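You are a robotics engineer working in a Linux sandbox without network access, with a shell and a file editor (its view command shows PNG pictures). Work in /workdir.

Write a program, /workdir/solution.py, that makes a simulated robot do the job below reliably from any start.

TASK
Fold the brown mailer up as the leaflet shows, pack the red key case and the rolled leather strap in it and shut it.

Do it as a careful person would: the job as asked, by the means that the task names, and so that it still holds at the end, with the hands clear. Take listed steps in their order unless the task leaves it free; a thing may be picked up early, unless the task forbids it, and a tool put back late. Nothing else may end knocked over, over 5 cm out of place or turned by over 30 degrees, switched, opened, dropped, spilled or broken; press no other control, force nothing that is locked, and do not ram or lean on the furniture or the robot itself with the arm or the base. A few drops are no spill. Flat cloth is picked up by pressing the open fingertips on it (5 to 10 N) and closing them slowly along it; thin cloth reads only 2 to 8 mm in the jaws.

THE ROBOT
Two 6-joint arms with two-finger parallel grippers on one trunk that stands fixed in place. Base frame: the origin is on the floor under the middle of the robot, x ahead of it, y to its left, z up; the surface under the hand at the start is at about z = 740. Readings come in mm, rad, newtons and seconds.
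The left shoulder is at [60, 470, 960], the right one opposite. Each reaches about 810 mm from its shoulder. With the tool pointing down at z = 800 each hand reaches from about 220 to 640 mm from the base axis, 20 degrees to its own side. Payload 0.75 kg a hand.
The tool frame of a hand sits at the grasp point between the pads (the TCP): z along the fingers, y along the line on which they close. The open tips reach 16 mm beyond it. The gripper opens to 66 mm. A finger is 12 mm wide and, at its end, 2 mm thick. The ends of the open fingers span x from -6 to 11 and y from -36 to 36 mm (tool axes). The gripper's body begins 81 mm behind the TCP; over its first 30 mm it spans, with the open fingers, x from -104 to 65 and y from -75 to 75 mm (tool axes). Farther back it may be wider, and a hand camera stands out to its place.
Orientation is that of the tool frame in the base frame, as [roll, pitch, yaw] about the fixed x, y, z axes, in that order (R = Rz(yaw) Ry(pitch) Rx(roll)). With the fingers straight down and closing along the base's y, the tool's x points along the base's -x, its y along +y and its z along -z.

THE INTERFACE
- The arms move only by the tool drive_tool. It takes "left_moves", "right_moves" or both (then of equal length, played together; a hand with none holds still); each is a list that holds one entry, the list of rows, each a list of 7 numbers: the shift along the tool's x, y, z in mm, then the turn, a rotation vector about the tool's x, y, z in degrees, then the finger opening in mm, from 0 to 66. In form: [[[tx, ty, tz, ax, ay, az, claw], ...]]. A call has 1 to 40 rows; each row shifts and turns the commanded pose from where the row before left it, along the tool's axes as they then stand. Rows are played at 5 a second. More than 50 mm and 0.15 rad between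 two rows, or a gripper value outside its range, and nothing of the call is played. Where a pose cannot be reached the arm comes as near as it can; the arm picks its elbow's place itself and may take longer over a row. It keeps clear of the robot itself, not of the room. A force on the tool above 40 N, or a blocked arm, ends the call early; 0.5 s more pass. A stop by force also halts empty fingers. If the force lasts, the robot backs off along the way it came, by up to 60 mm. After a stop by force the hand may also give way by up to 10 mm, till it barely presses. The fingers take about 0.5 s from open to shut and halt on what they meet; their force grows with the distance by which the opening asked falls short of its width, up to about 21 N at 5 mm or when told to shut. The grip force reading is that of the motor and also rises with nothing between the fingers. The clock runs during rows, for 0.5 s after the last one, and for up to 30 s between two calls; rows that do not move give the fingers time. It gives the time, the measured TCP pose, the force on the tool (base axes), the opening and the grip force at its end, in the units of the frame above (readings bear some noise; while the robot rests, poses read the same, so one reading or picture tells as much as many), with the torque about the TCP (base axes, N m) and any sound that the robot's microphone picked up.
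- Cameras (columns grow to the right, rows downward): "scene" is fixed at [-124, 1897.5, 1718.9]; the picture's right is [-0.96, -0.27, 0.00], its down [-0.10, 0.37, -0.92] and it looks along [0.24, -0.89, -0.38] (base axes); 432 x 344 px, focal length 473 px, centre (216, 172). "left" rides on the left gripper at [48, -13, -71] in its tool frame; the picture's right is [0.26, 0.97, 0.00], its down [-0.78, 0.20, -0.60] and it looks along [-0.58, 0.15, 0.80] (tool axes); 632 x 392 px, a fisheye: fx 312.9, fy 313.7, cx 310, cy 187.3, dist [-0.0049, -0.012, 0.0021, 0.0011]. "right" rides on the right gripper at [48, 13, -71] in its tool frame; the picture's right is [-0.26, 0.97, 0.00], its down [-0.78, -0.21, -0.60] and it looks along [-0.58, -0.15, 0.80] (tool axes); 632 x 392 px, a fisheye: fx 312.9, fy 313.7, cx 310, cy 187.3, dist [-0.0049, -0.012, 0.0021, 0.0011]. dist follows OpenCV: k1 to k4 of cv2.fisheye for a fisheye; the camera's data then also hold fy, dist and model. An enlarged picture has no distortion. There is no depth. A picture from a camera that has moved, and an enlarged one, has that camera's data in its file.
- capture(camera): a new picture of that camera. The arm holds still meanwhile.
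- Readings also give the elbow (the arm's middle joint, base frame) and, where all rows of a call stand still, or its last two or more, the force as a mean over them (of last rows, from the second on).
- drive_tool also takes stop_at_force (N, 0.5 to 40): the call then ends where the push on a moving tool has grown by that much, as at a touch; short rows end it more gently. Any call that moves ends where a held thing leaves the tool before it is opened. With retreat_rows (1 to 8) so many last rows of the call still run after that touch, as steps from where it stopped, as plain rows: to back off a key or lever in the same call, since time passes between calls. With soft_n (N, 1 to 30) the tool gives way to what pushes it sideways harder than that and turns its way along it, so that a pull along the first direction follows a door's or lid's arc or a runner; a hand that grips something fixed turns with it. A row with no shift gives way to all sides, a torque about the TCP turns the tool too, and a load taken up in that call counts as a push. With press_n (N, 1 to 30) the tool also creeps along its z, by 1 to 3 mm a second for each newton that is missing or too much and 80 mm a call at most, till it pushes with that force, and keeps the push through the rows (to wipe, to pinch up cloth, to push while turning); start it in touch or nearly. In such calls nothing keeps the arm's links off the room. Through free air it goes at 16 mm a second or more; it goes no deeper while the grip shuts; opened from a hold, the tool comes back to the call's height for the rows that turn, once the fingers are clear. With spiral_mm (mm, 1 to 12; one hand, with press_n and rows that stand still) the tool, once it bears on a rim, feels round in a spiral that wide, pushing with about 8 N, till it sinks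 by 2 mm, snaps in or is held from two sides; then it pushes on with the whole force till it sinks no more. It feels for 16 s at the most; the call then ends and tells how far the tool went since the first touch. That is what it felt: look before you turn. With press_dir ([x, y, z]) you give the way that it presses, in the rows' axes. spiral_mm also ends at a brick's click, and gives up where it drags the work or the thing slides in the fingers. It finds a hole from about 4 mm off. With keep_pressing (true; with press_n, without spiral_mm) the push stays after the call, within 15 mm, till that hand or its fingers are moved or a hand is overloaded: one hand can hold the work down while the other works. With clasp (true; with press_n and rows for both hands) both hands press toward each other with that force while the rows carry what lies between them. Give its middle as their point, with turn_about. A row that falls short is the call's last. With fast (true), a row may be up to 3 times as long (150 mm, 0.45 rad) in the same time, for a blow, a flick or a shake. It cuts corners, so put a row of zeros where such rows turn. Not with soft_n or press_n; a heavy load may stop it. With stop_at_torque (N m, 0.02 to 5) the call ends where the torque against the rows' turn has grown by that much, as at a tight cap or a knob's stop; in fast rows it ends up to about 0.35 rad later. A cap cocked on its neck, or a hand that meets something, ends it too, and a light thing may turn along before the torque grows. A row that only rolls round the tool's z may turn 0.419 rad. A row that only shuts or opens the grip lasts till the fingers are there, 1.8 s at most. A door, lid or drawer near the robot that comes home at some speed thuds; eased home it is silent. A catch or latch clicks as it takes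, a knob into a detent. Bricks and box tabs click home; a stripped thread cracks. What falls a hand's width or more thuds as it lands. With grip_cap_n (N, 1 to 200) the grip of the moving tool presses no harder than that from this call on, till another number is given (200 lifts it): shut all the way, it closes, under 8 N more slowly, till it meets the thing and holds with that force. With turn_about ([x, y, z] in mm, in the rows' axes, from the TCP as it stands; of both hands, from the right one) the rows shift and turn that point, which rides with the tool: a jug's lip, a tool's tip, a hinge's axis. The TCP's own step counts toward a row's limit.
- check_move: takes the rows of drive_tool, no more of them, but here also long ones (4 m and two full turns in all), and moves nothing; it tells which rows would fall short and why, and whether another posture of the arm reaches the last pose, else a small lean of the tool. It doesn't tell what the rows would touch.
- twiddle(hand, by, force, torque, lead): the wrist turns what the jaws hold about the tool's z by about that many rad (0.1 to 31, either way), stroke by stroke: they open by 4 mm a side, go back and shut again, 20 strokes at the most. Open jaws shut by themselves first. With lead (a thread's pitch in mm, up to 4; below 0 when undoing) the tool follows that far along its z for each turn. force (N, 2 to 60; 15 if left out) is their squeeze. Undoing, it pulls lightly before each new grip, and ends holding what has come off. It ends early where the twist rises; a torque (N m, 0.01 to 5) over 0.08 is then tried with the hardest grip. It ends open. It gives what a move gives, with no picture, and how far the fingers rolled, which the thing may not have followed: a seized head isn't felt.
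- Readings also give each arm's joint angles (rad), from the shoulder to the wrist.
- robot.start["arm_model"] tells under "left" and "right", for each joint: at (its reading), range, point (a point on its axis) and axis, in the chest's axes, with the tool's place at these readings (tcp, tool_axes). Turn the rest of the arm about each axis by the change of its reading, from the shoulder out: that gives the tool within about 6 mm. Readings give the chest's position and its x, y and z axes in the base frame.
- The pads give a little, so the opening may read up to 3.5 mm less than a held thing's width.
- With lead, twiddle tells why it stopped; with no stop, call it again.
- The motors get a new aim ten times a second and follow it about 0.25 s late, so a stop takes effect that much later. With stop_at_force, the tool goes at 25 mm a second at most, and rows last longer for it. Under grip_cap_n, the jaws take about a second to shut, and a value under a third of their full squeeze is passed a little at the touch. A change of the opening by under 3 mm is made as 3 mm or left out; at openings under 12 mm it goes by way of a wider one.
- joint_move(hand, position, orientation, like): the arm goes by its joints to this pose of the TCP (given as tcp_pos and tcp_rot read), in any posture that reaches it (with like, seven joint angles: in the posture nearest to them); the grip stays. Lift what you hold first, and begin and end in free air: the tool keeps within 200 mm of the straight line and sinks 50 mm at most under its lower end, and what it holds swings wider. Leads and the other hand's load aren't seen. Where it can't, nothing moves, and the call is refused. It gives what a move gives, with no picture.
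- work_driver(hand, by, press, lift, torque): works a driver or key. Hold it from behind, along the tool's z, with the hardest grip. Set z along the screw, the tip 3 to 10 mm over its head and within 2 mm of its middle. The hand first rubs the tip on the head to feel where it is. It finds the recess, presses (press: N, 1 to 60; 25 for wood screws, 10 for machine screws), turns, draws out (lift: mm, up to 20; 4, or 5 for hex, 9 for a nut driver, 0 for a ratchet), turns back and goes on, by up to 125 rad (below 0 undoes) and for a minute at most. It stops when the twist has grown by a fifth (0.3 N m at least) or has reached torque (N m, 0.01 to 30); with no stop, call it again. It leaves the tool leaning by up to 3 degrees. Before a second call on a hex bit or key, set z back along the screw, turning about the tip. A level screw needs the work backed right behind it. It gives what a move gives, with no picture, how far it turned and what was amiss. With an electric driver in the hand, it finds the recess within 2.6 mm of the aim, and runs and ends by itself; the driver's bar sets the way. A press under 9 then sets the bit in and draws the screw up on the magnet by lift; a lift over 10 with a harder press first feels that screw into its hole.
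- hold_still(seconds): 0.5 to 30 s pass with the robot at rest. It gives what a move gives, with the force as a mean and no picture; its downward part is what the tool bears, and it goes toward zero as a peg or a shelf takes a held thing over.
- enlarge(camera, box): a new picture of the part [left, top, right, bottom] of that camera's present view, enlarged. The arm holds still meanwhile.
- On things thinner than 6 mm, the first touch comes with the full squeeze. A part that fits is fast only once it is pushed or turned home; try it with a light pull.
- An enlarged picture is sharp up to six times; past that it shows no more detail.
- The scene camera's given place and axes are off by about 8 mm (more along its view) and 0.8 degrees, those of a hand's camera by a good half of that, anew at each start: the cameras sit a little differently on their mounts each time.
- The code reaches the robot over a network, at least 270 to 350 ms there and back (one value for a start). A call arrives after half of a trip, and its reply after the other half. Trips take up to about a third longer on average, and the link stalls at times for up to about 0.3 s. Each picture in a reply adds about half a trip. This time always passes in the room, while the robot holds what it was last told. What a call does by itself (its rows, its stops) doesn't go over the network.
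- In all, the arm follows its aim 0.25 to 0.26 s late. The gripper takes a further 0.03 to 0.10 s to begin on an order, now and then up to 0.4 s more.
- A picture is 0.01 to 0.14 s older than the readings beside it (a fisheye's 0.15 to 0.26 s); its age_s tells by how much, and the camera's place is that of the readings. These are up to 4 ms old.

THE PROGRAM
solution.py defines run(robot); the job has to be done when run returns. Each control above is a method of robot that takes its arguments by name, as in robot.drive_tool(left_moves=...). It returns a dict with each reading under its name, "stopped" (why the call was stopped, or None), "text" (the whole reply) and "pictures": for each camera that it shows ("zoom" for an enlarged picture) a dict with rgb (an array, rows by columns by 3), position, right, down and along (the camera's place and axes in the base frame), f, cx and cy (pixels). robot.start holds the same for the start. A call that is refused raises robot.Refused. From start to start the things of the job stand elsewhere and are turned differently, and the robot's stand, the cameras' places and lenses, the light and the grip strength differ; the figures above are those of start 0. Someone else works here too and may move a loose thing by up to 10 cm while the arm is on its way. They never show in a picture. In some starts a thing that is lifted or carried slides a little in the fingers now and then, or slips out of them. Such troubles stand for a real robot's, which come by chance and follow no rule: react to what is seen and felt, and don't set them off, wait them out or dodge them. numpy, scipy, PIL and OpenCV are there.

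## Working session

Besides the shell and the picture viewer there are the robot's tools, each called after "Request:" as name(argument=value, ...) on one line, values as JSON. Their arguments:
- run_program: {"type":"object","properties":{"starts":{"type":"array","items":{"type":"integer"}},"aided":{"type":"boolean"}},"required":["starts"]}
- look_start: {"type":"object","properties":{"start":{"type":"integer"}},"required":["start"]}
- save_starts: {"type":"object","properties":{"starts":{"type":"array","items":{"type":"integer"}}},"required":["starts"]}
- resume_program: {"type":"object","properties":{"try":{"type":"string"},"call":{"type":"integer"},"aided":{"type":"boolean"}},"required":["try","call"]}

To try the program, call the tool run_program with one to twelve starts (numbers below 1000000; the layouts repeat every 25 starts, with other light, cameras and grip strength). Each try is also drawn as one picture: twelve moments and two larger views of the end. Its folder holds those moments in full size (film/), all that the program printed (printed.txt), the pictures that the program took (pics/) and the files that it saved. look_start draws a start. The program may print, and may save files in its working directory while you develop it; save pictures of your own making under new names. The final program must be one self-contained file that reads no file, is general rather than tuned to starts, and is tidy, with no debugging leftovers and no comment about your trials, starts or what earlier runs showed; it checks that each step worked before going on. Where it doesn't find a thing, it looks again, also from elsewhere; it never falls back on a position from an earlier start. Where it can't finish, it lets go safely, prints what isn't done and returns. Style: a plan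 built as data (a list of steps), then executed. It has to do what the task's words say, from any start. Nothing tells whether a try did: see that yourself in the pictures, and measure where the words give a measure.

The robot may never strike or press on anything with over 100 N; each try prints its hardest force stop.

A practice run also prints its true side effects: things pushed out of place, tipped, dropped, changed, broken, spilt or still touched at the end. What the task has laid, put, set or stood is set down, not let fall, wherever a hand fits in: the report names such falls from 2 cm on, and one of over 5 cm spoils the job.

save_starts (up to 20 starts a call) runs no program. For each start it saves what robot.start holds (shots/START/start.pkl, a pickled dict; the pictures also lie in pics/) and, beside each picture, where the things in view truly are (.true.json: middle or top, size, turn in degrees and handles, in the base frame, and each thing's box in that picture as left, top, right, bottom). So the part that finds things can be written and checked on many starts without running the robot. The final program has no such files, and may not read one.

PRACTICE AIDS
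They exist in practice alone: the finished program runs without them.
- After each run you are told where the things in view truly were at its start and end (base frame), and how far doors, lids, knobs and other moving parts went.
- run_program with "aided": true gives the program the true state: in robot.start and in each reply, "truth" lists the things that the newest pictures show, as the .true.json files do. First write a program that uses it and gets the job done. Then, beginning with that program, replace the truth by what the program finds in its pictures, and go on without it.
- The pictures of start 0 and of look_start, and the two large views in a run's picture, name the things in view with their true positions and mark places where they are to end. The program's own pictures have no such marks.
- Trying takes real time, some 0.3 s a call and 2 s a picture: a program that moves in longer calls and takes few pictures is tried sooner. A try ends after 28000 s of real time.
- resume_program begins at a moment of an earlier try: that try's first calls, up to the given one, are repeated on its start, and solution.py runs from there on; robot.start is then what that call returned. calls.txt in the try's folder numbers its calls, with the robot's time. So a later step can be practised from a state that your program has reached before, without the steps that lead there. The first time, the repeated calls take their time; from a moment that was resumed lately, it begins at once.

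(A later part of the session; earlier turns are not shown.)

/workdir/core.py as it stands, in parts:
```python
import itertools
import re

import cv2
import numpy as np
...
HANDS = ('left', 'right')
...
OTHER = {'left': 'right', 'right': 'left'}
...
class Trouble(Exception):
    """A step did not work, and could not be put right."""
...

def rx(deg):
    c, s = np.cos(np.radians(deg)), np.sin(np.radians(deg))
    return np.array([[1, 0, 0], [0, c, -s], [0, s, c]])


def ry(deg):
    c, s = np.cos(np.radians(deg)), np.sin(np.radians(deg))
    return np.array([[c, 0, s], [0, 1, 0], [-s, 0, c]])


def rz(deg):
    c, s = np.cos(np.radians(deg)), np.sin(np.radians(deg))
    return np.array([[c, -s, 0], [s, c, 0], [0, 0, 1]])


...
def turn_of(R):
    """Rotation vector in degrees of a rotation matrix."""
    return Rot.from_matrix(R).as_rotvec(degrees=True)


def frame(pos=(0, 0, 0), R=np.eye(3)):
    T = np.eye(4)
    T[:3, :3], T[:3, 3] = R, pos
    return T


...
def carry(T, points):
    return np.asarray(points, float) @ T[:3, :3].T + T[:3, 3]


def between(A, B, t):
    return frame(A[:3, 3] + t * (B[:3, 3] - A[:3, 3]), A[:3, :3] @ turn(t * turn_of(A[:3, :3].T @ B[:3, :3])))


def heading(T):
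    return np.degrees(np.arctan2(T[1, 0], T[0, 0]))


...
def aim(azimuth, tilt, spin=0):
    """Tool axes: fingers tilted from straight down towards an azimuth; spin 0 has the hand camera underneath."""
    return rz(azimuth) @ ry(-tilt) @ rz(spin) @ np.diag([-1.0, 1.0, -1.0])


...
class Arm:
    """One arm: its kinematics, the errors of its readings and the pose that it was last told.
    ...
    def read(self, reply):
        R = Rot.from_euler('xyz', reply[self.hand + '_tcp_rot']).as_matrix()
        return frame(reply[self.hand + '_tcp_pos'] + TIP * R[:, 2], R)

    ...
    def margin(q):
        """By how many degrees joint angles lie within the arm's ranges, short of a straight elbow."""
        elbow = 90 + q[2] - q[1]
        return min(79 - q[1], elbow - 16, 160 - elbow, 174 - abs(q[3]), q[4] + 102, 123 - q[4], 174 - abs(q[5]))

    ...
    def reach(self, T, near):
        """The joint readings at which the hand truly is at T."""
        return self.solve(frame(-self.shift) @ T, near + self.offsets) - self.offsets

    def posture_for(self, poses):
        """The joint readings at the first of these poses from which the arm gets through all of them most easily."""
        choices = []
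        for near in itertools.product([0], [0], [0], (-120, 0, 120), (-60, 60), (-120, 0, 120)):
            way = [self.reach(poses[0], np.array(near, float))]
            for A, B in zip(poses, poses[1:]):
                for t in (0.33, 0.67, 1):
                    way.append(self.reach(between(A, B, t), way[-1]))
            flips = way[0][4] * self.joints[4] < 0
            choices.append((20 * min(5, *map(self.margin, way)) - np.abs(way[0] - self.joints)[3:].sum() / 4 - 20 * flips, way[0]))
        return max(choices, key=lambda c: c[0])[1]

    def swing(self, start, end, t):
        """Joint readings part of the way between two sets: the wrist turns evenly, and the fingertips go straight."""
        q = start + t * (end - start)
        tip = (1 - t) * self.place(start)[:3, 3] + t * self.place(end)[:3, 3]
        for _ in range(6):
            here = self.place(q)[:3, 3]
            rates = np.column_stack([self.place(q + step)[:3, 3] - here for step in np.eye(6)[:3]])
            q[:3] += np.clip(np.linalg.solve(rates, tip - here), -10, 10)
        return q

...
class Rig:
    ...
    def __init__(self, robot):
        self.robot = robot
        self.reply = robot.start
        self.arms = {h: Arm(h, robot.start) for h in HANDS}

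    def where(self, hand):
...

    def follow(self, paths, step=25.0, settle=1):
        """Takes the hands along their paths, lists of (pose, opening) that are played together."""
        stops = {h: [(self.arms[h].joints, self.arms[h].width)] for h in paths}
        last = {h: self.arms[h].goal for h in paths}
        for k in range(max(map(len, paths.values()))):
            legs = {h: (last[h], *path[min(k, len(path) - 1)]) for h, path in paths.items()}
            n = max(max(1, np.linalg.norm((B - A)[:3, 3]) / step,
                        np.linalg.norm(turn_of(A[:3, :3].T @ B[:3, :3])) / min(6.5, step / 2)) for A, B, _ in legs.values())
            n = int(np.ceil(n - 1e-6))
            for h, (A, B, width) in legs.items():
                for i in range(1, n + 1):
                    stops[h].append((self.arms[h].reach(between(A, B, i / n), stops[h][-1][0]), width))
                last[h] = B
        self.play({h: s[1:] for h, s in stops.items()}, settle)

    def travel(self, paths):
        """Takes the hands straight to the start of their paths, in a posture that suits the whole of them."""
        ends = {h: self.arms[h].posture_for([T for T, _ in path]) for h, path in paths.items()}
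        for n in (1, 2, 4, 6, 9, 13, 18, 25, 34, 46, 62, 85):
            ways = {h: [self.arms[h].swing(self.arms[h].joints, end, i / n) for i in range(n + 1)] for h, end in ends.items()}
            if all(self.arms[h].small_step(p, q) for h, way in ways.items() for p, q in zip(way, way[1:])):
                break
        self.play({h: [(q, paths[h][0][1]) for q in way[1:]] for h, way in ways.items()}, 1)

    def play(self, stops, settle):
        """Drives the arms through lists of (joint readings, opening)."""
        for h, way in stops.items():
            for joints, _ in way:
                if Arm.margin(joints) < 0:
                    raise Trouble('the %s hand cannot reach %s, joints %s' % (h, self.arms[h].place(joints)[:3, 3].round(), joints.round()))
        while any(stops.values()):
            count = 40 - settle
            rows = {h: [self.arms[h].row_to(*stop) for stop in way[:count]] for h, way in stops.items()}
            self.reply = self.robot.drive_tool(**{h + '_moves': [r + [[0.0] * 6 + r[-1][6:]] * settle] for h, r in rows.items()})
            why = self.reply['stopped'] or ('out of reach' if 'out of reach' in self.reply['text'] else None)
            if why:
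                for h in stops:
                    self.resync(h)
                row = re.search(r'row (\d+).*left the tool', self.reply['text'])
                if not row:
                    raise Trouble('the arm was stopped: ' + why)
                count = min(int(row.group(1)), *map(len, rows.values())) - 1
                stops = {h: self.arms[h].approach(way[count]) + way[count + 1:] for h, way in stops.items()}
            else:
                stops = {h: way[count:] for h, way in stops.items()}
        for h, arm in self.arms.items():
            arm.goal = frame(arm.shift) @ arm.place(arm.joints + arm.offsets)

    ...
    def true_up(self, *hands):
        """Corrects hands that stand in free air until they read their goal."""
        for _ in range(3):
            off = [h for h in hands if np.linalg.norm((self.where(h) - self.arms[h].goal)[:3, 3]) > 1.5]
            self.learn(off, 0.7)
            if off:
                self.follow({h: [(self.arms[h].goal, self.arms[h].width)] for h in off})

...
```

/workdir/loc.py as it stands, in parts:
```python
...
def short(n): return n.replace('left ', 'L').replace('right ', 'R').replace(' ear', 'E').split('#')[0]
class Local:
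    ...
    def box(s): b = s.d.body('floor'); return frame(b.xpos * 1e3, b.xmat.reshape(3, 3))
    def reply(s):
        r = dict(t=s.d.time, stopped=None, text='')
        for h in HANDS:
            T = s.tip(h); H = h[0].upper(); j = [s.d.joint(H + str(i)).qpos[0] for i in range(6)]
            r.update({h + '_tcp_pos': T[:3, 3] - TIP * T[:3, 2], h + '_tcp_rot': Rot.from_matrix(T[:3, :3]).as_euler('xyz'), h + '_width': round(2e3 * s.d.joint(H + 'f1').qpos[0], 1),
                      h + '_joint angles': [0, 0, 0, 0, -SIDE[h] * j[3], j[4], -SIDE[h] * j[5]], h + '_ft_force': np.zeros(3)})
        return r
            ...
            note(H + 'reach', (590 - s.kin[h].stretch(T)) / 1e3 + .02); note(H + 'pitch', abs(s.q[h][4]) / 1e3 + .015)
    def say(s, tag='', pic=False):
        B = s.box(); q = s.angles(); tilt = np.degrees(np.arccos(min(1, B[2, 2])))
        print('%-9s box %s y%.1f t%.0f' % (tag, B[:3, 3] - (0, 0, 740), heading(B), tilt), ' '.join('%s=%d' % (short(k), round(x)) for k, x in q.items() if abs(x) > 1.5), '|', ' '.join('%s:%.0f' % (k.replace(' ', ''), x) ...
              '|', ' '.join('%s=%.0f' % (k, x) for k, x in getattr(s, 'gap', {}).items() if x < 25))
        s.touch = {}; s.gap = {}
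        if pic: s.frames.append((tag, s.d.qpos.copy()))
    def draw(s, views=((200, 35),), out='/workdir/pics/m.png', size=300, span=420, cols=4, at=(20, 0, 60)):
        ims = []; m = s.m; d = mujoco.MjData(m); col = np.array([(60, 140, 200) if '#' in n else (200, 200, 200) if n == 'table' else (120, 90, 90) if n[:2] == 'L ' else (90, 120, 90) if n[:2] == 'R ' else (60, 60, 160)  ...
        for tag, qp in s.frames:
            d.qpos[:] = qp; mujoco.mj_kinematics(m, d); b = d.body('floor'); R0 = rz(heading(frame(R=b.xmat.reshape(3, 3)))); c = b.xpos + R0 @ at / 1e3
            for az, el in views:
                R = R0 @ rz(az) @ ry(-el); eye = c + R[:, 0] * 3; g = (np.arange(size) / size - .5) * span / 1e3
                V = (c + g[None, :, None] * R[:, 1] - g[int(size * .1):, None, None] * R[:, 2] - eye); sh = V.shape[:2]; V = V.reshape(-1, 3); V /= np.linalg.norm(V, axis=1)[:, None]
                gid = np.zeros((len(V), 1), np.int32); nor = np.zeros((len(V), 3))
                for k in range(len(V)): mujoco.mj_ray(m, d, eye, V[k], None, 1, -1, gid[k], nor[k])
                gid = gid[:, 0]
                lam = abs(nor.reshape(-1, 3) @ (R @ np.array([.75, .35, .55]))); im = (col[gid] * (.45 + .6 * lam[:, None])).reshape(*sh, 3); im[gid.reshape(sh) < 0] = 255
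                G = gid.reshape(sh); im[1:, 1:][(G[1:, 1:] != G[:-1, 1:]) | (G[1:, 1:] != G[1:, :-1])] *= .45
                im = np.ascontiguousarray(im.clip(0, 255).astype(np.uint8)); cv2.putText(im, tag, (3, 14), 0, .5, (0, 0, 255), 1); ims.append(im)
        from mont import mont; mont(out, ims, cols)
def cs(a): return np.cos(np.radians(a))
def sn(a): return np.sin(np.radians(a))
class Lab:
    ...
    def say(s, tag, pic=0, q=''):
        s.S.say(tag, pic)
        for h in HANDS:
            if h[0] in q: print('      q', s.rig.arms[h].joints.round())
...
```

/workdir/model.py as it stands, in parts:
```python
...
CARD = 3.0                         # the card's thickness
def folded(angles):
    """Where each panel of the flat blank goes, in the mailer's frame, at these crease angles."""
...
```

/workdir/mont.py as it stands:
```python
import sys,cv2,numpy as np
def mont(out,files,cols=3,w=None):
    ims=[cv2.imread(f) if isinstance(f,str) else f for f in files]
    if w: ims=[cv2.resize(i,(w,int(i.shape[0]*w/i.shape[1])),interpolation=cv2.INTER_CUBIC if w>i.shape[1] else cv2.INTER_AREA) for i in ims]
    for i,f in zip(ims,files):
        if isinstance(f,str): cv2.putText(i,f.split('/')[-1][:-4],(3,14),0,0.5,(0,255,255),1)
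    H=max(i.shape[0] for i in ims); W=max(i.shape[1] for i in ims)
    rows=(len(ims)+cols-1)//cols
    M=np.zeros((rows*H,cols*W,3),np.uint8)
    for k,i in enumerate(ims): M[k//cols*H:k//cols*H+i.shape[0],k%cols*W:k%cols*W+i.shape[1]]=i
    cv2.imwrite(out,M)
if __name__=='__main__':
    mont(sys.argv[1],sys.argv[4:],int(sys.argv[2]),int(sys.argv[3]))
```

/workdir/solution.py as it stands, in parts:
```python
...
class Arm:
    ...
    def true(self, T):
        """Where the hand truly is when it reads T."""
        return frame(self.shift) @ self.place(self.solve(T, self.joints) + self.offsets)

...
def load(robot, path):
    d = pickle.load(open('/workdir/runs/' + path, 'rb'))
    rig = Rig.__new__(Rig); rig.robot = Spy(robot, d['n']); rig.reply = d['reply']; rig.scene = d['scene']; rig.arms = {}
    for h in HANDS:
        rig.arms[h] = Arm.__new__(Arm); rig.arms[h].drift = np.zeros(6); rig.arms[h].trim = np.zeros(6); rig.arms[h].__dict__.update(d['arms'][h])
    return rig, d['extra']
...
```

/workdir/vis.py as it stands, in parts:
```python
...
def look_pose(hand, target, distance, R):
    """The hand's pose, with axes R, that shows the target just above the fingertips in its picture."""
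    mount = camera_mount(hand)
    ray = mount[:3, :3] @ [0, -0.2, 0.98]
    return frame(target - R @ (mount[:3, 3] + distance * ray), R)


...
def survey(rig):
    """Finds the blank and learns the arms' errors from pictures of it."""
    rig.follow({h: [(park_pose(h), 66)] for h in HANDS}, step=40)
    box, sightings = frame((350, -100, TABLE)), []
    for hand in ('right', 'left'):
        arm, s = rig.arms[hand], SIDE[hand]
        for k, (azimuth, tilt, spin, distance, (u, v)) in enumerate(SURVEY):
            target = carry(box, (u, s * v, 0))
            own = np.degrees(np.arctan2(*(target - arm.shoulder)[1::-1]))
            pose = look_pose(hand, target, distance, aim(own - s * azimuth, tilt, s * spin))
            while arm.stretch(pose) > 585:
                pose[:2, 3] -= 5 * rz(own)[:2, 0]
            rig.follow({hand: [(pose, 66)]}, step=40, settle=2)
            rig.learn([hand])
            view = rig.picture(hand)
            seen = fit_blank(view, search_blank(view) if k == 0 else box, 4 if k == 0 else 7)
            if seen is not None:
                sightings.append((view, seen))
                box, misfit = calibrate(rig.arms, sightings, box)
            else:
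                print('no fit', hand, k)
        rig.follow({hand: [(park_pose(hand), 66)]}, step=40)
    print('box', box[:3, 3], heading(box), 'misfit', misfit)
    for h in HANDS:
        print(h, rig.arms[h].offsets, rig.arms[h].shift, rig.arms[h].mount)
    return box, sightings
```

```bash
cd /workdir
awk '/^def run\(|^def drag/{p=1} p' runs/017_start13/solution.py | head -50; cat runs/017_start13/printed.txt | cut -c1-250 | head -20; python3 - <<'E'
import json,glob
for s in (0,5,13,20):
    for f in glob.glob('/workdir/shots/%d/pics/*scene*.true.json'%s):
        d=json.load(open(f)); d=d if isinstance(d,list) else d.get('things',d)
        for t in d:
            if t['name'] in('red key case','rolled leather strap'): print(s,t)
E
```

```text
def run(robot):
    rig=fresh(robot); box,_=survey(rig); snap(rig)
    L=Lab(rig,box); P=L.P; print('G',L.G[:3,3],heading(box),heading(truebox(rig)))
    R=aim(0,0,0)
    L.go(right=[P((0,0,60),R,66),P((0,0,12),R,66)],step=40); L.show('hover',['right']); rig.true_up('right'); L.show('hover',['right'])
    L.go(right=[P((0,0,-1),R,66)],step=6); L.show('down',['right'])
    L.box=L.G@frame((375,-25,740))
    L.go(right=[P((0,0,-1),R,66)],step=8); L.show('dragged',['right'])
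    L.go(right=[P((0,0,40),R,66)],step=10); L.show('up',['right'],(0,0,0),250)
    L.track(); save(rig,'drag',box=L.box,G=L.G)
    RL=aim(-70,20,0); RR=aim(0,10,90)
    L.go(left=[P((30,70,60),RL),P((35,62,12),RL)],right=[P((-127,-50,40),RR,66,1),P((-127,-50,8),RR,66,1)],step=30); rig.true_up(*HANDS)
    L.go(left=[P((35,64,-1),RL)],right=[P((-124,-50,0.5),RR,66,1)],step=6); L.show('hold',HANDS)
    arc=lambda r,angs,R=RR,w=66,f=1:[P((-54-r*cs(a),-50,1+r*sn(a)),R,w,f) for a in angs]
    L.go(right=arc(59,[0]),step=3); L.show('pin',['right'])
    for a in (10,20,30,40,50):
        L.go(right=arc(59,[a-5,a]),step=5); L.show('lift %d'%a,['right'])
    L.go(right=arc(75,[50]),step=8); L.show('rel',['right'],(-60,0,20))
    RC=aim(30,10,0)
    L.go(right=[P((-125,-50,60),RC),P((-122,-50,6),RC)],step=15)
    last=10
    for a in (60,90,120,140,160,170):
        L.go(right=arc(50,range(last,a+1,10),RC,0,0),step=10); L.show('push %d'%a,['right']); last=a
    L.show('max',HANDS,(-60,0,20))
    L.go(right=arc(50,range(160,50,-10),RC,0,0),step=15); L.show('rel',['right'],(-60,0,20))
    rig.robot.hold_still(seconds=10); L.go(right=[P((-100,-150,120),RC)],left=[P((30,150,120),RL)]); L.show('10s',[],(0,0,20),250)
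    save(rig,'front',box=L.box,G=L.G)
box [317.8 -95.3 740. ] 5.076298056555383 misfit 0.698334998865482
left [-0.2  0.3  0.3  1.2  1.3  3.5] [ 2.8 -4.   1.1] [-0.5 -2.  -4.6  0.   0.   0.1]
right [ 0.5  0.   0.1 -3.5  0.6  1.2] [-2.8  4.  -1. ] [ 3.9  0.9 -9.6  0.2 -0.3 -0.2]
G [-2.2 -2.3  0. ] 5.076298056555383 5.0
[37 74s] hover box [320.0, -93.0, 741.0] 5.0 t0  | r tip [-1.9 -1.3 13.7] err [-1.9 -1.3  1.7] F [ 0.6 -0.4  3.1] w 66.0
[38 76s] hover box [320.0, -93.0, 741.0] 5.0 t0  | r tip [-0.6  0.3 12.5] err [-0.6  0.3  0.5] F [-6.4 -7.5  1.3] w 66.0
[39 78s] down box [321.0, -91.0, 741.0] 5.0 t0  | r tip [1.2 2.3 3.3] err [1.2 2.3 4.3] F [-7.6 -8.  11.2] w 65.6
[40 81s] dragged box [367.0, -34.0, 741.0] 1.0 t0  | r tip [1.  3.4 3.4] err [1.  3.4 4.4] F [ -8.9 -11.6   9.1] w 66.0
[42 83s] up box [367.0, -34.0, 741.0] 1.0 t0  | r tip [ 1.   1.3 36.8] err [ 1.   1.3 -3.2] F [ 0.9  1.4 -5.9] w 66.0
saved drag at call 42
[46 92s] hold box [368.0, -36.0, 741.0] 1.0 t0  | l tip [35.4 60.6  6.1] err [ 0.4 -3.4  7.1] F [-0.8  2.2 11.7] w 0.0 | r tip [-88.3 -50.9   6.8] err [ 3.2 -0.9  0.6] F [-3.8 -6.2  5.2] w 66.0
[47 94s] pin box [369.0, -36.0, 741.0] 1.0 t0  | r tip [-83.1 -48.2   6.7] err [-2.6  1.8 -0.1] F [-6.4 -7.7  4.6] w 66.0
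[48 96s] lift 10 box [370.0, -37.0, 741.0] 1.0 t0 front=1 | r tip [-78.  -50.5  16.9] err [ 1.6 -0.5 -0.1] F [ 0.4  0.7 -7.2] w 66.0
[49 98s] lift 20 box [370.0, -37.0, 741.0] 1.0 t0 front=1 | r tip [-75.8 -49.5  26.4] err [ 1.1  0.5 -0.5] F [ 1.5  1.2 -6.5] w 66.0
[50 100s] lift 30 box [370.0, -37.0, 741.0] 1.0 t0 front=1 | r tip [-71.1 -50.3  35.5] err [ 1.5 -0.3 -0.7] F [-0.2 -0.4 -6.6] w 66.0
[51 102s] lift 40 box [370.0, -37.0, 741.0] 1.0 t0 front=1 | r tip [-65.  -50.   44.5] err [ 1.7 -0.  -0.1] F [ 0.4 -0.  -6. ] w 66.0
[52 103s] lift 50 box [370.0, -37.0, 741.0] 1.0 t0 front=1 | r tip [-58.3 -50.3  51.5] err [ 1.2 -0.3 -0.4] F [-0.9 -0.2 -6. ] w 66.0
[54 105s] rel box [370.0, -37.0, 741.0] 1.0 t0 front=1 | r tip [-69.6 -48.1  64.3] err [0.1 1.9 0.1] F [ 4.4  8.8 -5. ] w 66.0
  TEXT 55 ["right hand out of reach, approached as far as the arm can: row 14 (row 14: the arm would meet the robot's body; short by 3.0 mm and 0.0 rad)"]
Traceback (most recent call last):
0 {'name': 'red key case', 'centre': [351.0, -379.0, 748.0], 'size': [85.0, 46.0, 16.0], 'yaw': 94.0, 'tilt': 0, 'foot_top_z': [740.0, 756.0], 'box': [234, 172, 245, 181]}
0 {'name': 'rolled leather strap', 'centre': [370.0, 283.0, 751.0], 'size': [54.0, 54.0, 22.0], 'yaw': -90.0, 'tilt': 0, 'foot_top_z': [740.0, 762.0]}
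5 {'name': 'red key case', 'centre': [397.0, -346.0, 748.0], 'size': [85.0, 46.0, 16.0], 'yaw': 103.0, 'tilt': 0, 'foot_top_z': [740.0, 756.0], 'box': [322, 212, 354, 236]}
5 {'name': 'rolled leather strap', 'centre': [370.0, 283.0, 751.0], 'size': [54.0, 54.0, 22.0], 'yaw': -90.0, 'tilt': 0, 'foot_top_z': [740.0, 762.0], 'box': [141, 116, 156, 122]}
13 {'name': 'red key case', 'centre': [383.0, -435.0, 748.0], 'size': [85.0, 46.0, 16.0], 'yaw': 19.0, 'tilt': 0, 'foot_top_z': [740.0, 756.0], 'box': [229, 168, 255, 176]}
13 {'name': 'rolled leather strap', 'centre': [370.0, 283.0, 751.0], 'size': [54.0, 54.0, 22.0], 'yaw': -90.0, 'tilt': 0, 'foot_top_z': [740.0, 762.0], 'box': [203, 265, 236, 294]}
20 {'name': 'red key case', 'centre': [352.0, -435.0, 748.0], 'size': [85.0, 46.0, 16.0], 'yaw': 48.0, 'tilt': 0, 'foot_top_z': [740.0, 756.0], 'box': [278, 128, 308, 140]}
20 {'name': 'rolled leather strap', 'centre': [370.0, 283.0, 751.0], 'size': [54.0, 54.0, 22.0], 'yaw': -90.0, 'tilt': 0, 'foot_top_z': [740.0, 762.0], 'box': [161, 262, 193, 292]}
```

```bash
cd /workdir && ls shots/13/pics; python3 mont.py pics/m.png 3 520 shots/2/pics/*right.png shots/7/pics/*left.png shots/11/pics/*scene.png shots/18/pics/*right.png shots/21/pics/*left.png shots/3/pics/*scene.png
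```

```text
000_left.json
000_left.png
000_left.true.json
000_right.json
000_right.png
000_right.true.json
000_scene.json
000_scene.png
000_scene.true.json
```

View /workdir/pics/m.png

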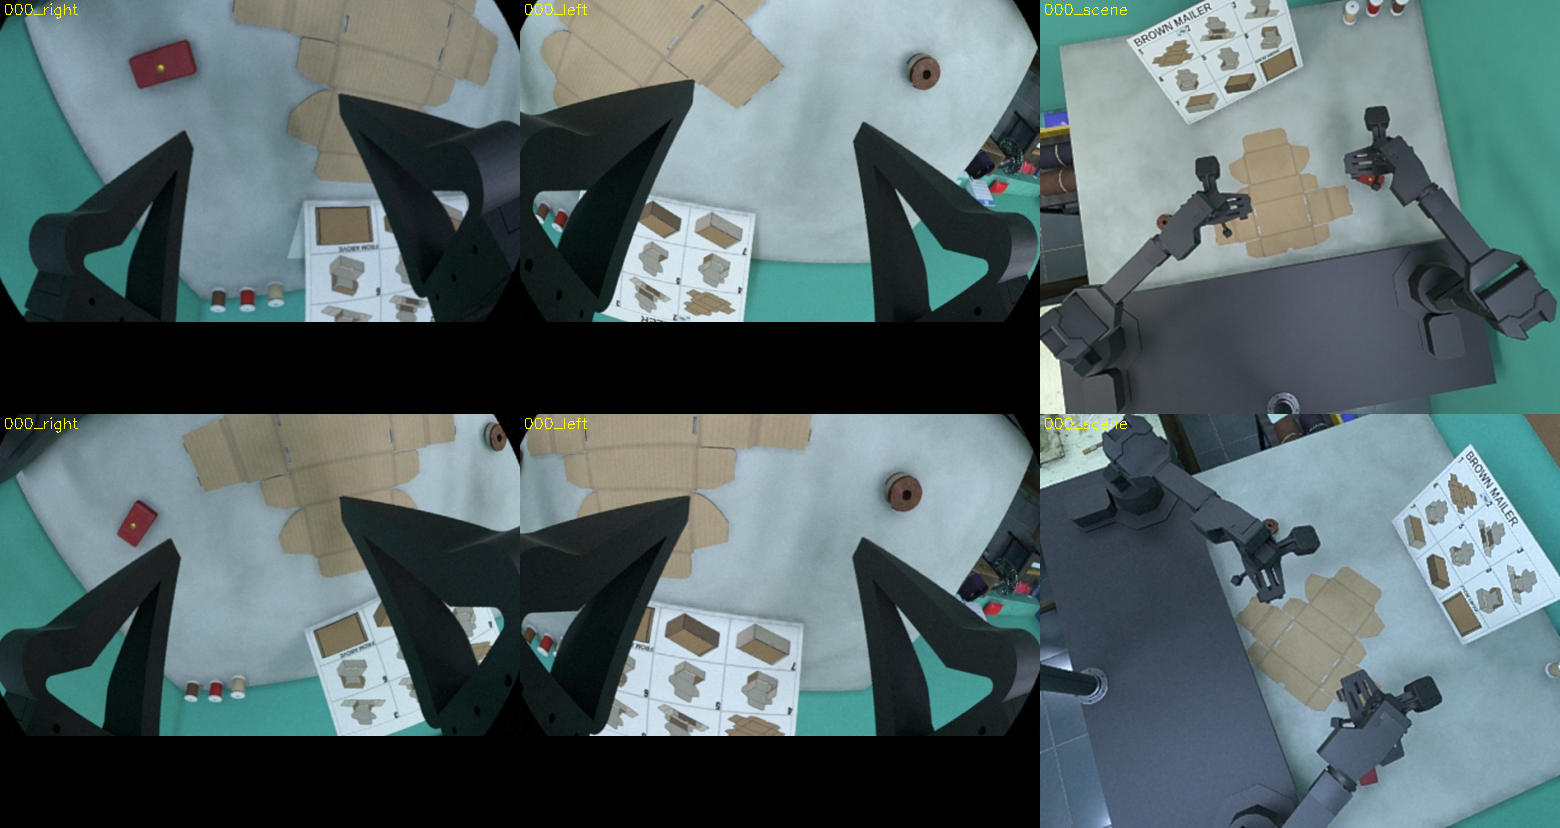

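```bash
cd /workdir && mkdir -p old/ctx3 && cp *.py old/ctx3/ && python3 - <<'E'
s=open('core.py').read()
s=s.replace("import re\n","import re\nfrom typing import Callable, NamedTuple\n")
a=s.index("    def posture_for("); b=s.index("    def swing(")
s=s[:a]+'''    def posture_for(self, poses):
        """The joint readings at the first of these poses from which the arm gets through all of them most easily."""
        dense = [between(A, B, t) for A, B in zip(poses, poses[1:]) for t in portions(strides(A, B, 40))]
        nears = itertools.product([0], [0], [0], (-120, 0, 120), (-60, 60), (-120, 0, 120))
        firsts = {tuple(q.round()): q for q in (self.reach(poses[0], np.array(near, float)) for near in nears)}
        choices = []
        for first in firsts.values():
            way = [first]
            for T in dense if self.margin(first) > 0 else []:
                way.append(self.reach(T, way[-1]))
            effort = np.abs(first - self.joints)[3:].sum() / 4 + 20 * (first[4] * self.joints[4] < 0)
            choices.append((40 * min(4, *map(self.margin, way)) - effort, first))
        return max(choices, key=lambda c: c[0])[1]

'''+s[b:]
s=s.replace('''def heading(T):''','''def strides(A, B, pace):
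    """In how many rows a hand goes from one pose to another, at this pace in mm a row."""
    angle = np.linalg.norm(turn_of(A[:3, :3].T @ B[:3, :3]))
    return int(np.ceil(max(1, np.linalg.norm((B - A)[:3, 3]) / pace, angle / min(6.5, pace / 2)) - 1e-6))


def portions(n):
    return np.arange(1, n + 1) / n


def heading(T):''')
s=s.replace('''def rx(deg):
    c, s = np.cos(np.radians(deg)), np.sin(np.radians(deg))
''','''def cos(deg):
    return np.cos(np.radians(deg))


def sin(deg):
    return np.sin(np.radians(deg))


def rx(deg):
    c, s = cos(deg), sin(deg)
''').replace("    c, s = np.cos(np.radians(deg)), np.sin(np.radians(deg))\n","    c, s = cos(deg), sin(deg)\n")
a=s.index("    def follow("); b=s.index("    def travel(")
s=s[:a]+'''    def follow(self, paths, pace=25.0, rest=1):
        """Takes the hands along their paths, lists of (pose, opening) that are played together."""
        stops = {h: [(self.arms[h].joints, self.arms[h].width)] for h in paths}
        last = {h: self.arms[h].goal for h in paths}
        for k in range(max(map(len, paths.values()))):
            legs = {h: (last[h], *path[min(k, len(path) - 1)]) for h, path in paths.items()}
            n = max(strides(A, B, pace) for A, B, _ in legs.values())
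            for h, (A, B, width) in legs.items():
                for t in portions(n):
                    stops[h].append((self.arms[h].reach(between(A, B, t), stops[h][-1][0]), width))
                last[h] = B
        self.play({h: s[1:] for h, s in stops.items()}, rest)

'''+s[b:]
s=s.replace("def play(self, stops, settle)","def play(self, stops, rest)").replace("40 - settle","40 - rest").replace("* settle]","* rest]")
s=s.replace('''            why = self.reply['stopped'] or''','''            self.clicks += sum(line.count('click') for line in self.reply['text'].split('\\n') if line.startswith('heard'))
            why = self.reply['stopped'] or''').replace("        self.reply = robot.start\n","        self.reply = robot.start\n        self.clicks = 0\n")
open('core.py','w').write(s)
s=open('vis.py').read().replace("step=40","pace=40").replace("settle=2","rest=2"); open('vis.py','w').write(s)
E
cat > moves.py <<'E'

# ---------------------------------------------------------------- the moves
# Poses are given in the mailer's frame (u towards the lid, v to the left, z up) as for the right hand, and are
# mirrored for the left one.

class Move(NamedTuple):
    """Hands going along their paths, lists of (pose, opening) that are played together."""
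    paths: dict
    pace: float = 25.0             # mm a row
    kind: str = 'plain'            # a 'travel' may change the arm's posture; an 'exact' move is corrected at its end
    holds: tuple = ()              # the range in which the opening has to read at the end
    on: str = 'mailer'             # the frame that the poses are given in


class Look(NamedTuple):
    """Some hands take a fresh look at the mailer from where they are."""
    hands: tuple


ONE_PLY, TWO_PLY, THREE_PLY = (1.0, 4.2), (3.6, 8.0), (7.0, 13.0)
TOWARDS = {'back': 1, 'front': -1}


def stop(point, R, opening=0, finger=0, on=np.eye(4)):
    """A pose and an opening that bring the middle of the jaws, or the tip of finger 1 or -1, to a point."""
    return on @ frame(np.array(point) - finger * R[:, 1] * opening / 2, R), opening


def backed(at, distance, opening=None):
    """A stop, drawn back along the fingers."""
    return at[0] @ frame((0, 0, -distance)), at[1] if opening is None else opening


def both(path):
    return {h: path for h in HANDS}


def about(point, R):
    return frame(point, R) @ frame(np.negative(point))


def grasp(hands, at, opening, reach, holds=ONE_PLY, far=110):
    """Comes along the fingers' line and shuts them at a stop."""
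    def path(*stops):
        return {h: list(stops) for h in hands}
    return [Move(path(backed(at, far, opening)), kind='travel'),
            Move(path(backed(at, reach, opening)), kind='exact'),
            Move(path(backed(at, 0, opening)), 12),
            Move(path(*[at] * 4), holds=holds)]


def release(hands, at, opening, far=110):
    return [Move({h: [at] + [backed(at, 0, opening)] * 3 for h in hands}, 10),
            Move({h: [backed(at, far, opening)] for h in hands})]


def drag_blank(grip):
    """Two fingertips press on the floor panel and take the blank along."""
    def tips(z):
        return stop((0, 0, z), aim(grip, 0), 66)
    return [Move({'right': [tips(90)]}, kind='travel'), Move({'right': [tips(12)]}, kind='exact'),
            Move({'right': [tips(-2)]}, 6), Move({'right': [tips(-2)]}, 8, on='goal'),
            Move({'right': [tips(15)]}, 8, on='goal'), Move({'right': [tips(110)]}, on='goal')]


def lift_ear(hand, wall):
    """One hand holds the flat wall down; a pad of the other is pinned on the ear's edge and takes it up."""
    k, holder = TOWARDS[wall], OTHER[hand]

    def press(z, out=0):
        return stop((80 * k, -50 - out, z), aim(90, 24), 36)

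    def pad(radius, angle, z=0):
        return stop((80 * k, -85 - radius * cos(angle), z + radius * sin(angle)), aim(90, 12, -90 * k), 30, -k)
    arc = [pad(r, a, 1) for r, a in ((35, 0), (35, 15), (37, 30), (41, 45), (44, 60), (45, 75), (44, 86))]
    return [Move({holder: [press(90, 20)], hand: [pad(70, 0, 90)]}, kind='travel'),
            Move({holder: [press(12)], hand: [pad(57, 0, 12)]}),
            Move({holder: [press(-7)]}, 8),
            Move({hand: [pad(56, 0, 5)]}, kind='exact'),
            Move({hand: [pad(54, 0, -1), pad(35, 0, -1)]}, 4),
            Move({hand: arc}, 8),
            Move({hand: [pad(50, 70), pad(62, 55), pad(75, 55, 40), pad(110, 20, 90)]}),
            Move({holder: [press(15), press(90, 20), press(120, 80)]})]


def wall_pinch(wall, angle, ear, height=44, out=16, slant=22, lead=0):
    """The jaws on a wall's ear (or, higher up, on the lid and its wing), coming from the side."""
    k, name = TOWARDS[wall], 'right %s ear' % wall
    R = folded({wall: angle + lead, name: ear})[name][:3, :3] @ aim(90 + k * slant, 90, -90 * k)
    return stop(carry(folded({wall: angle, name: ear})[name], (k * (54 + height), -85 - out, CARD / 2)), R)


def raise_wall(wall):
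    """Both hands pinch the wall's ears and fold it far over, so that it springs back to about upright."""
    def sweep(start, end):
        angles = np.linspace(start, end, 6)[1:]
        ears = np.interp(angles, (15, 60, 90, 120, 150, 170), (44, 25, 0, -22, -36, -42))
        return both([wall_pinch(wall, a, e) for a, e in zip(angles, ears)])
    flat, upright = wall_pinch(wall, 0, 44, lead=15), wall_pinch(wall, 90, 0)
    moves = grasp(HANDS, flat, 22, 45, far=90)[:-1]
    moves += [Move(both([wall_pinch(wall, 8, 44, lead=7)] * 4), holds=ONE_PLY), Move(sweep(8, 90), 14)]
    after = [Move(both([upright]), 14), Move(sweep(90, 140), 14), Move(sweep(140, 153), 14, holds=ONE_PLY),
             Move(sweep(153, 90), 14)] + release(HANDS, upright, 30, 80)
    return moves + [move._replace(on='goal') for move in after]


def fold_ears(hand):
    """One hand clamps the front wall; the other hooks each ear, sweeps it in and squeezes it against its wall."""
    holder = OTHER[hand]

    def clamp(u=-54, z=34):
        return stop((u, -35, z), aim(90, 30, 180))
    moves = grasp([holder], clamp(-57), 40, 50, far=100) + [Move({holder: [clamp(), clamp(z=31)]}, 10)]
    for k in TOWARDS.values():
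        def jaws(behind, before, out, z=44):
            return stop((k * (54 + (behind + before) / 2), -85 - out, z), aim(90, 70), behind - before)
        hook = [jaws(14, 5, 35), jaws(13, -10, 34), jaws(13, -22, 26), jaws(13, -28, 14), jaws(12, -29, 0),
                jaws(8, -28, -12), jaws(4, -22, -20), jaws(2, -12, -23)]
        moves += [Move({hand: [jaws(20, 20, 75, 100)]}, kind='travel'),
                  Move({hand: [jaws(20, 20, 66)]}, kind='exact'),
                  Move({hand: [jaws(20, 20, 34)]}, 15),
                  Move({hand: hook}, 8),
                  Move({hand: [jaws(-1.5, -1.5, -23)] * 4}, holds=TWO_PLY),
                  Move({hand: [jaws(2, -12, -23), jaws(3, -26, -20), jaws(3, -32, -8), jaws(4, -32, 10)]}, 8),
                  Move({hand: [jaws(4, -32, 50), jaws(4, -32, 75, 100)]})]
    return moves + release([holder], clamp(-55), 30, 130)


def lid_pinch(angle, roll=0):
    at, opening = wall_pinch('back', angle, 0, height=95, out=-22, slant=15)
    return about((0, -88, 0), rx(roll)) @ at, opening


def roll_side(hand, leans, scoop=True):
    """One hand holds the lid upright; the other scoops up the side, rolls it over the ears and presses it home."""
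    holder, upright = OTHER[hand], 90 + (90 - leans) / 7

    def pad(radius, angle, z=0):
        return stop((-33, -88.3 - radius * cos(angle), z + radius * sin(angle)), aim(90, 35, -90), 60, -1)

    def tip(finger, out, z, tilt, opening):
        R = rx(tilt) @ ry(-np.interp(tilt, (15, 50), (32, 10))) @ aim(90, 0, -90)
        return stop((-3, -out, z), R, opening, finger)

    def press(z, out=83):
        return stop((-5, -out, z), ry(-15) @ aim(90, 20, 180))
    moves = grasp([holder], lid_pinch(leans), 50, 78) + [Move({holder: [lid_pinch(upright)]}, 10)]
    if scoop:
        lift = [pad(r, a, 2) for r, a in ((118, 15), (114, 30), (110, 45), (108, 60), (108, 72), (108, 85))]
        moves += [Move({hand: [pad(150, 0, 90)]}, kind='travel'),
                  Move({holder: [lid_pinch(upright, 5)]}),
                  Move({hand: [pad(145, 0, 5)]}, kind='exact'),
                  Move({hand: [pad(121, 0, 4)]}, 8),
                  Move({hand: [pad(120, 4, 4)], holder: [lid_pinch(upright)]}, 8),
                  Move({hand: lift}, 12),
                  Move({hand: [pad(112, 65), pad(120, 45), pad(150, 30), pad(165, 30)]})]
    over = [tip(1, 70, 92, 52, 44), tip(1, 56, 82, 45, 44), tip(-1, 86, 47, 32, 44), tip(-1, 87, 47, 15, 42),
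            tip(-1, 88, 46, 0, 35), tip(-1, 89, 41, 0, 25), tip(-1, 90, 39, 0, 16)]
    moves += [Move({hand: [tip(1, 215, 120, 40, 30)]}, kind='travel'),
              Move({hand: [tip(1, 210, 62, 45, 30), tip(1, 170, 58, 52, 40)]}, kind='exact'),
              Move({hand: [tip(1, 148, 70, 55, 44), tip(1, 120, 87, 55, 44), tip(1, 90, 93, 55, 44)]}, 12),
              *[Move({hand: [at]}, 8) for at in over],
              Move({hand: [tip(-1, 85, 39, 0, 0)] * 4}, holds=THREE_PLY),
              Move({hand: [tip(-1, 98, 39, 0, 26)] * 3}),
              Move({hand: [tip(-1, 98, 100, 0, 26), tip(-1, 140, 130, 0, 26)]}),
              Move({hand: [press(130, 130)]}, kind='travel'),
              Move({hand: [press(76)]}, kind='exact'),
              Move({hand: [press(58), press(54), press(54)]}, 5),
              Move({hand: [press(80), press(130, 130)]})]
    return moves + release([holder], lid_pinch(89), 40)


def crease_flap(hand, leans):
    """One hand holds the lid; the other pinches the flap from the side and twists it over."""
    holder = OTHER[hand]

    def pinch(angle):
        on = folded({'back': 90, 'flap': angle})['flap']
        return stop((221.4 + 34, -52, CARD / 2), aim(90, 90, -90), on=on)
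    moves = grasp([holder], lid_pinch(leans), 50, 78) + [Move({holder: [lid_pinch(90)]}, 10)]
    moves += grasp([hand], pinch(0), 40, 45)
    moves += [Move({hand: [pinch(a) for a in range(15, 121, 15)]}, 14, holds=ONE_PLY),
              Move({hand: [pinch(a) for a in (105, 90, 75, 62)]}, 14)]
    return moves + release([hand], pinch(62), 24) + release([holder], lid_pinch(89), 40)


def twist_wings(leans):
    """Both hands pinch the wings and turn them towards the robot."""
    def pinch(angle, lid=90):
        on = folded({'back': lid, 'right wing': angle})['right wing']
        return stop((172, -77.3 - 30, CARD / 2), aim(90, 90, -90), on=on)
    moves = grasp(HANDS, pinch(0, leans), 40, 45, far=90)
    after = [Move(both([pinch(a) for a in range(0, 76, 15)]), 14, holds=ONE_PLY),
             Move(both([pinch(a) for a in (60, 45, 36)]), 14)] + release(HANDS, pinch(36), 24, 80)
    return moves + [move._replace(on='goal') for move in after]


def squeeze_wings():
    """Both hands sweep the wings in and squeeze them against the lid."""
    def jaws(behind, before, out):
        return stop((52.5 + (behind + before) / 2, -77.3 - out, 120), aim(90, 80), behind - before)
    sweep = [jaws(12, -24, 26), jaws(12, -28, 14), jaws(11, -29, 0), jaws(8, -28, -12), jaws(4, -22, -20), jaws(2, -12, -23)]
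    return [Move(both([jaws(12, -20, 110)]), kind='travel'),
            Move(both([jaws(12, -20, 60)]), kind='exact'),
            Move(both(sweep), 8),
            Move(both([jaws(-1.5, -1.5, -23)] * 4), holds=TWO_PLY),
            Move(both([jaws(2, -12, -23), jaws(3, -26, -20), jaws(3, -32, -8), jaws(4, -32, 10)]), 8),
            Move(both([jaws(4, -32, 50), jaws(4, -32, 110)]))]


def shut_lid(hand):
    """One fingertip rides on the flap and one on the lid; they keep the flap bent until it is past the front wall."""
    def on(panel, u, lid, flap):
        return carry(folded({'back': 90, 'lid': lid, 'flap': flap})[panel], (u, 0, 0))

    def jaws(front, opening, tilt=0):
        R = ry(-tilt) @ aim(90, 35, 180)
        return stop(front + 6 * R[:, 0] - (0, 8, 0), R, opening, -1)

    def ride(lid, flap):
        return jaws(on('flap', 221.4 + 32, lid, flap), 66)

    def squeeze(lid, flap):
        front, rear = on('flap', 221.4 + 32, lid, flap), on('lid', 221.4 - 34, lid, flap)
        span = rear - front
        return jaws(front, np.linalg.norm(span), np.degrees(np.arctan2(span[2], span[0])))

    def press(z):
        return jaws(np.array([-36, 0, z]), 30)
    start = ride(0, 60)
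    return [Move({hand: [backed(start, 60)]}, kind='travel'),
            Move({hand: [backed(start, 15)]}, kind='exact'),
            Move({hand: [ride(0, 64)] + [ride(a, 66 + a / 3) for a in range(5, 46, 10)]}, 8),
            Move({hand: [squeeze(45, a) for a in (82, 95, 108, 118)]}, 6),
            Move({hand: [squeeze(a, 118) for a in (52, 58, 64)]}, 6),
            Move({hand: [squeeze(70, 110)]}, 6),
            Move({hand: [jaws(on('lid', 221.4 - 34, a, 0) - (60, 0, 0), 60) for a in (72, 78, 84, 90)]}, 6),
            Move({hand: [jaws(np.array([-80, 0, 90]), 60), press(90), press(70)]}),
            Move({hand: [press(60), press(60)]}, 5),
            Move({hand: [press(80), backed(press(80), 110)]})]
E
cat > job0.py <<'E'

# ---------------------------------------------------------------- doing it

MIRROR = np.diag([1.0, -1, 1, 1])


def placed(base, hand, path):
    M = MIRROR if hand == 'left' else np.eye(4)
    return [(base @ M @ T @ M, opening) for T, opening in path]


def watch_post(hand):
    """Where a hand waits, and from where it sees the whole mailer."""
    return look_pose('right', np.array([10.0, 0, 30]), 330, aim(50, 0)), 66


class Doer:
    def __init__(self, rig):
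        self.rig = rig
        self.frames = {}

    def perform(self, moves):
        for k, move in enumerate(moves):
            if isinstance(move, Look):
                self.glance(move.hands)
                continue
            if move.kind == 'travel':
                self.rig.travel({h: self.ahead(h, moves[k:]) for h in move.paths})
            else:
                self.rig.follow({h: placed(self.frames[move.on], h, path) for h, path in move.paths.items()}, move.pace)
            if move.kind == 'exact':
                self.rig.true_up(*move.paths)
            self.done(k, move)
            for hand in move.paths if move.holds else ():
                opening = self.rig.reply[hand + '_width']
                if not move.holds[0] <= opening <= move.holds[1]:
                    raise Trouble('the %s jaws read %.1f mm' % (hand, opening))

    def ahead(self, hand, moves):
        """A hand's stops up to its next travel."""
        own = [move for move in moves if isinstance(move, Move) and hand in move.paths]
        own = own[:1] + list(itertools.takewhile(lambda move: move.kind != 'travel', own[1:]))
        return [at for move in own for at in placed(self.frames[move.on], hand, move.paths[hand])]

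    def stand_back(self):
        self.perform([Move({h: [watch_post(h)] for h in HANDS}, kind='travel')])
E
python3 - <<'E'
s=open('/workdir/loc.py').read()
a=s.index("def cs(a)")
s=s[:a]+'''exec(open('/workdir/vis.py').read()); exec(open('/workdir/moves.py').read()); exec(open('/workdir/job0.py').read())
class Lab(Doer):
    def __init__(s, S): Doer.__init__(s, S.rig); s.S = S; s.show = (); s.quiet = False; s.track()
    def track(s, goal=None):
        B = s.S.box(); s.frames['mailer'] = frame((*B[:2, 3], 740), rz(heading(B))); s.angles = s.S.angles(); s.frames['goal'] = s.frames['mailer'] if goal is None else goal
    def glance(s, hands): s.track(s.frames['goal'])
    def done(s, k, move):
        w = ' '.join('%s%.0f' % (h[0], s.rig.reply[h + '_width']) for h in move.paths)
        s.S.say('%d%s %s' % (k, move.kind[0], w), k in s.show, s.quiet)
        m = {h: Arm.margin(s.rig.arms[h].joints) for h in move.paths}
    def step(s, name, moves, goal=None, show=(), quiet=False):
        print('==', name); s.track(goal); s.show = show; s.quiet = quiet; s.perform(moves); s.show = (); s.track(); s.quiet = True; s.stand_back(); s.S.say('end', True)
'''
a=s.index("    def say(s, tag=''"); b=s.index("    def draw(")
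s=s[:a]+'''    def say(s, tag='', pic=False, quiet=False):
        B = s.box(); q = s.angles(); tilt = np.degrees(np.arccos(min(1, B[2, 2]))); last = getattr(s, 'last', {})
        body = lambda k: any(x in k for x in ('rail', 'cam', 'd405', 'wrist', 'fore', 'platform'))
        t = {k: x for k, x in s.touch.items() if x > .3 and (body(k) or not quiet and (x > 2 * last.get(k, 0) or x < .5 * last.get(k, 0)))}
        g = {k: x for k, x in getattr(s, 'gap', {}).items() if x < 22}
        if not quiet or t or g:
            print('%-9s %s y%.0f t%.0f' % (tag, (B[:3, 3] - (0, 0, 740)).round().astype(int), heading(B), tilt), ' '.join('%s=%d' % (short(k), round(x)) for k, x in q.items() if abs(x - last.get(k, 0)) > 1.5 or tag == 'end' and abs(x) > 1.5), '|', ' '.join('%s:%.0f' % (k.replace(' ', ''), x) for k, x in sorted(t.items())),
              '|', ' '.join('%s=%.0f' % (k, x) for k, x in g.items()))
            s.last = {**s.touch, **{k: x if abs(x - last.get(k, 0)) > 1.5 else last.get(k, 0) for k, x in q.items()}}
        s.touch = {}; s.gap = {}
        if pic: s.frames.append((tag, s.d.qpos.copy()))
'''+s[b:]
open('/workdir/loc.py','w').write(s)
E
cat > l1.py <<'E'
exec(open('loc.py').read())
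A={'back':89,'front':89,**{h+' '+w:90 for h in HANDS for w in ('back ear','front ear','outer','top','inner')}}
S=Local(frame((420,-25,740)),angles=A,items={'case':(424,-65,752),'strap':(424,5,755)})
try:
    L=Lab(S); L.quiet=True; L.stand_back()
    L.step('flap',crease_flap('left',89),show=(9,10))
    L.step('twist',twist_wings(89),show=(4,))
    L.step('squeeze',squeeze_wings(),show=(2,3))
    L.step('shut',shut_lid('right'),show=(2,3,4,5,6,8))
finally: S.draw(((235,20),),cols=5,size=280,at=(0,0,110))
E
time python3 l1.py 2>&1 | cut -c1-230
```

```text
0t l66 r66 [420 -25   0] y0 t0 front=89 back=89 LfrontE=90 LbackE=90 Louter=90 Ltop=90 Linner=90 RfrontE=90 RbackE=90 Router=90 Rtop=90 Rinner=90 |  | hands=-40
== flap
0t r50    [419 -25   0] y0 t0  |  | hands=-39
1e r50    [419 -25   0] y0 t0  |  | 
2p r50    [419 -25   0] y0 t0  |  | 
3p r3     [419 -25   0] y0 t0  | Rf+1~Rwing:13 Rf+1~lid:12 Rf-1~Rwing:12 Rf-1~lid:13 | 
4p r3     [418 -25   0] y-0 t0 lid=2 |  | 
5t l40    [418 -25   0] y-0 t0  |  | Lpitch=16
6e l40    [418 -25   0] y-0 t0  |  | 
7p l40    [418 -25   0] y-0 t0  |  | 
8p l3     [418 -25   0] y0 t0  | Lf+1~flap:21 Lf-1~flap:21 | 
9p l2     [418 -25   0] y-0 t0 flap=119 Lwing=-15 | Lf-1~Lwing:1 | 
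10p l3    [418 -25   0] y0 t0 flap=62 Lwing=-1 |  | 
11p l24   [418 -25   0] y0 t0  |  | 
12p l24   [418 -25   0] y0 t0  |  | 
13p r40   [418 -24   0] y0 t0  |  | 
14p r40   [418 -24   0] y0 t0  |  | 
0t l66 r66 [417 -24   0] y0 t0  |  | Lpitch=16 hands=-39
end       [417 -24   0] y0 t0 front=88 back=88 flap=61 LfrontE=90 LbackE=90 Louter=90 Ltop=90 Linner=90 RfrontE=90 RbackE=90 Router=90 Rtop=90 Rinner=90 |  | 
== twist
0t l40 r40 [417 -24   0] y0 t0  | case~floor:1 floor~Linner:4 floor~Rinner:4 floor~strap:1 | hands=-40 Lpitch=18 Rpitch=17
1e l40 r40 [417 -24   0] y0 t0  |  | 
2p l40 r40 [417 -24   0] y0 t0  |  | 
3p l3 r3  [418 -24   0] y0 t0 lid=0 | Lf+1~Lwing:28 Lf-1~Lwing:28 Rf+1~Rwing:30 Rf-1~Rwing:28 | 
4p l2 r3  [414 -26   1] y2 t1 back=86 lid=4 Lwing=74 Rwing=76 | Lcam~Louter:2 Lcam~front:22 LbackE~Louter:1 LfrontE~Louter:1 Rcam~front:15 floor~Linner:11 | 
5p l3 r3  [412 -24   0] y1 t0 Lwing=35 Rwing=36 | case~Rinner:1 case~floor:3 floor~Linner:4 | 
6p l24 r24 [412 -23   0] y1 t0 lid=1 | case~floor:1 floor~strap:1 | 
7p l24 r24 [412 -23   0] y1 t0  |  | 
0t l66 r66 [411 -23   0] y1 t0  |  | hands=-41 Lpitch=18 Rpitch=16
end       [411 -23   0] y1 t0 front=89 back=85 flap=60 LfrontE=90 LbackE=90 Lwing=35 Louter=90 Ltop=90 Linner=90 RfrontE=90 RbackE=90 Rwing=36 Router=90 Rtop=90 Rinner=90 |  | 
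== squeeze
0t l32 r32 [411 -23   0] y1 t0  | case~floor:1 floor~Linner:4 floor~Rinner:4 floor~strap:0 | hands=-42
1e l32 r32 [411 -23   0] y1 t0  |  | 
2p l14 r14 [406 -13   0] y1 t0 lid=5 Lwing=13 Rwing=12 | Lf+1~lid:5 Lf-1~Lwing:10 Lrail~Lwing:9 Rf+1~Rwing:2 Rf-1~Rwing:4 Rf-1~lid:9 case~floor:1 floor~strap:1 | 
3p l3 r3  [404 -14   0] y1 t0 Lwing=0 Rwing=0 | Lf+1~Lwing:12 Lf+1~lid:13 Lf-1~lid:11 Lrail~Lwing:7 Rf+1~Rwing:15 Rf+1~lid:9 Rf-1~Rwing:11 | 
Traceback (most recent call last):
  File "/workdir/l1.py", line 8, in <module>
    L.step('squeeze',squeeze_wings(),show=(2,3))
    ~~~~~~^^^^^^^^^^^^^^^^^^^^^^^^^^^^^^^^^^^^^^
  File "<string>", line 163, in step
  File "<string>", line 37, in perform
Trouble: the left jaws read 2.9 mm
real	0m38.255s
user	0m38.075s
sys	0m0.159s
```

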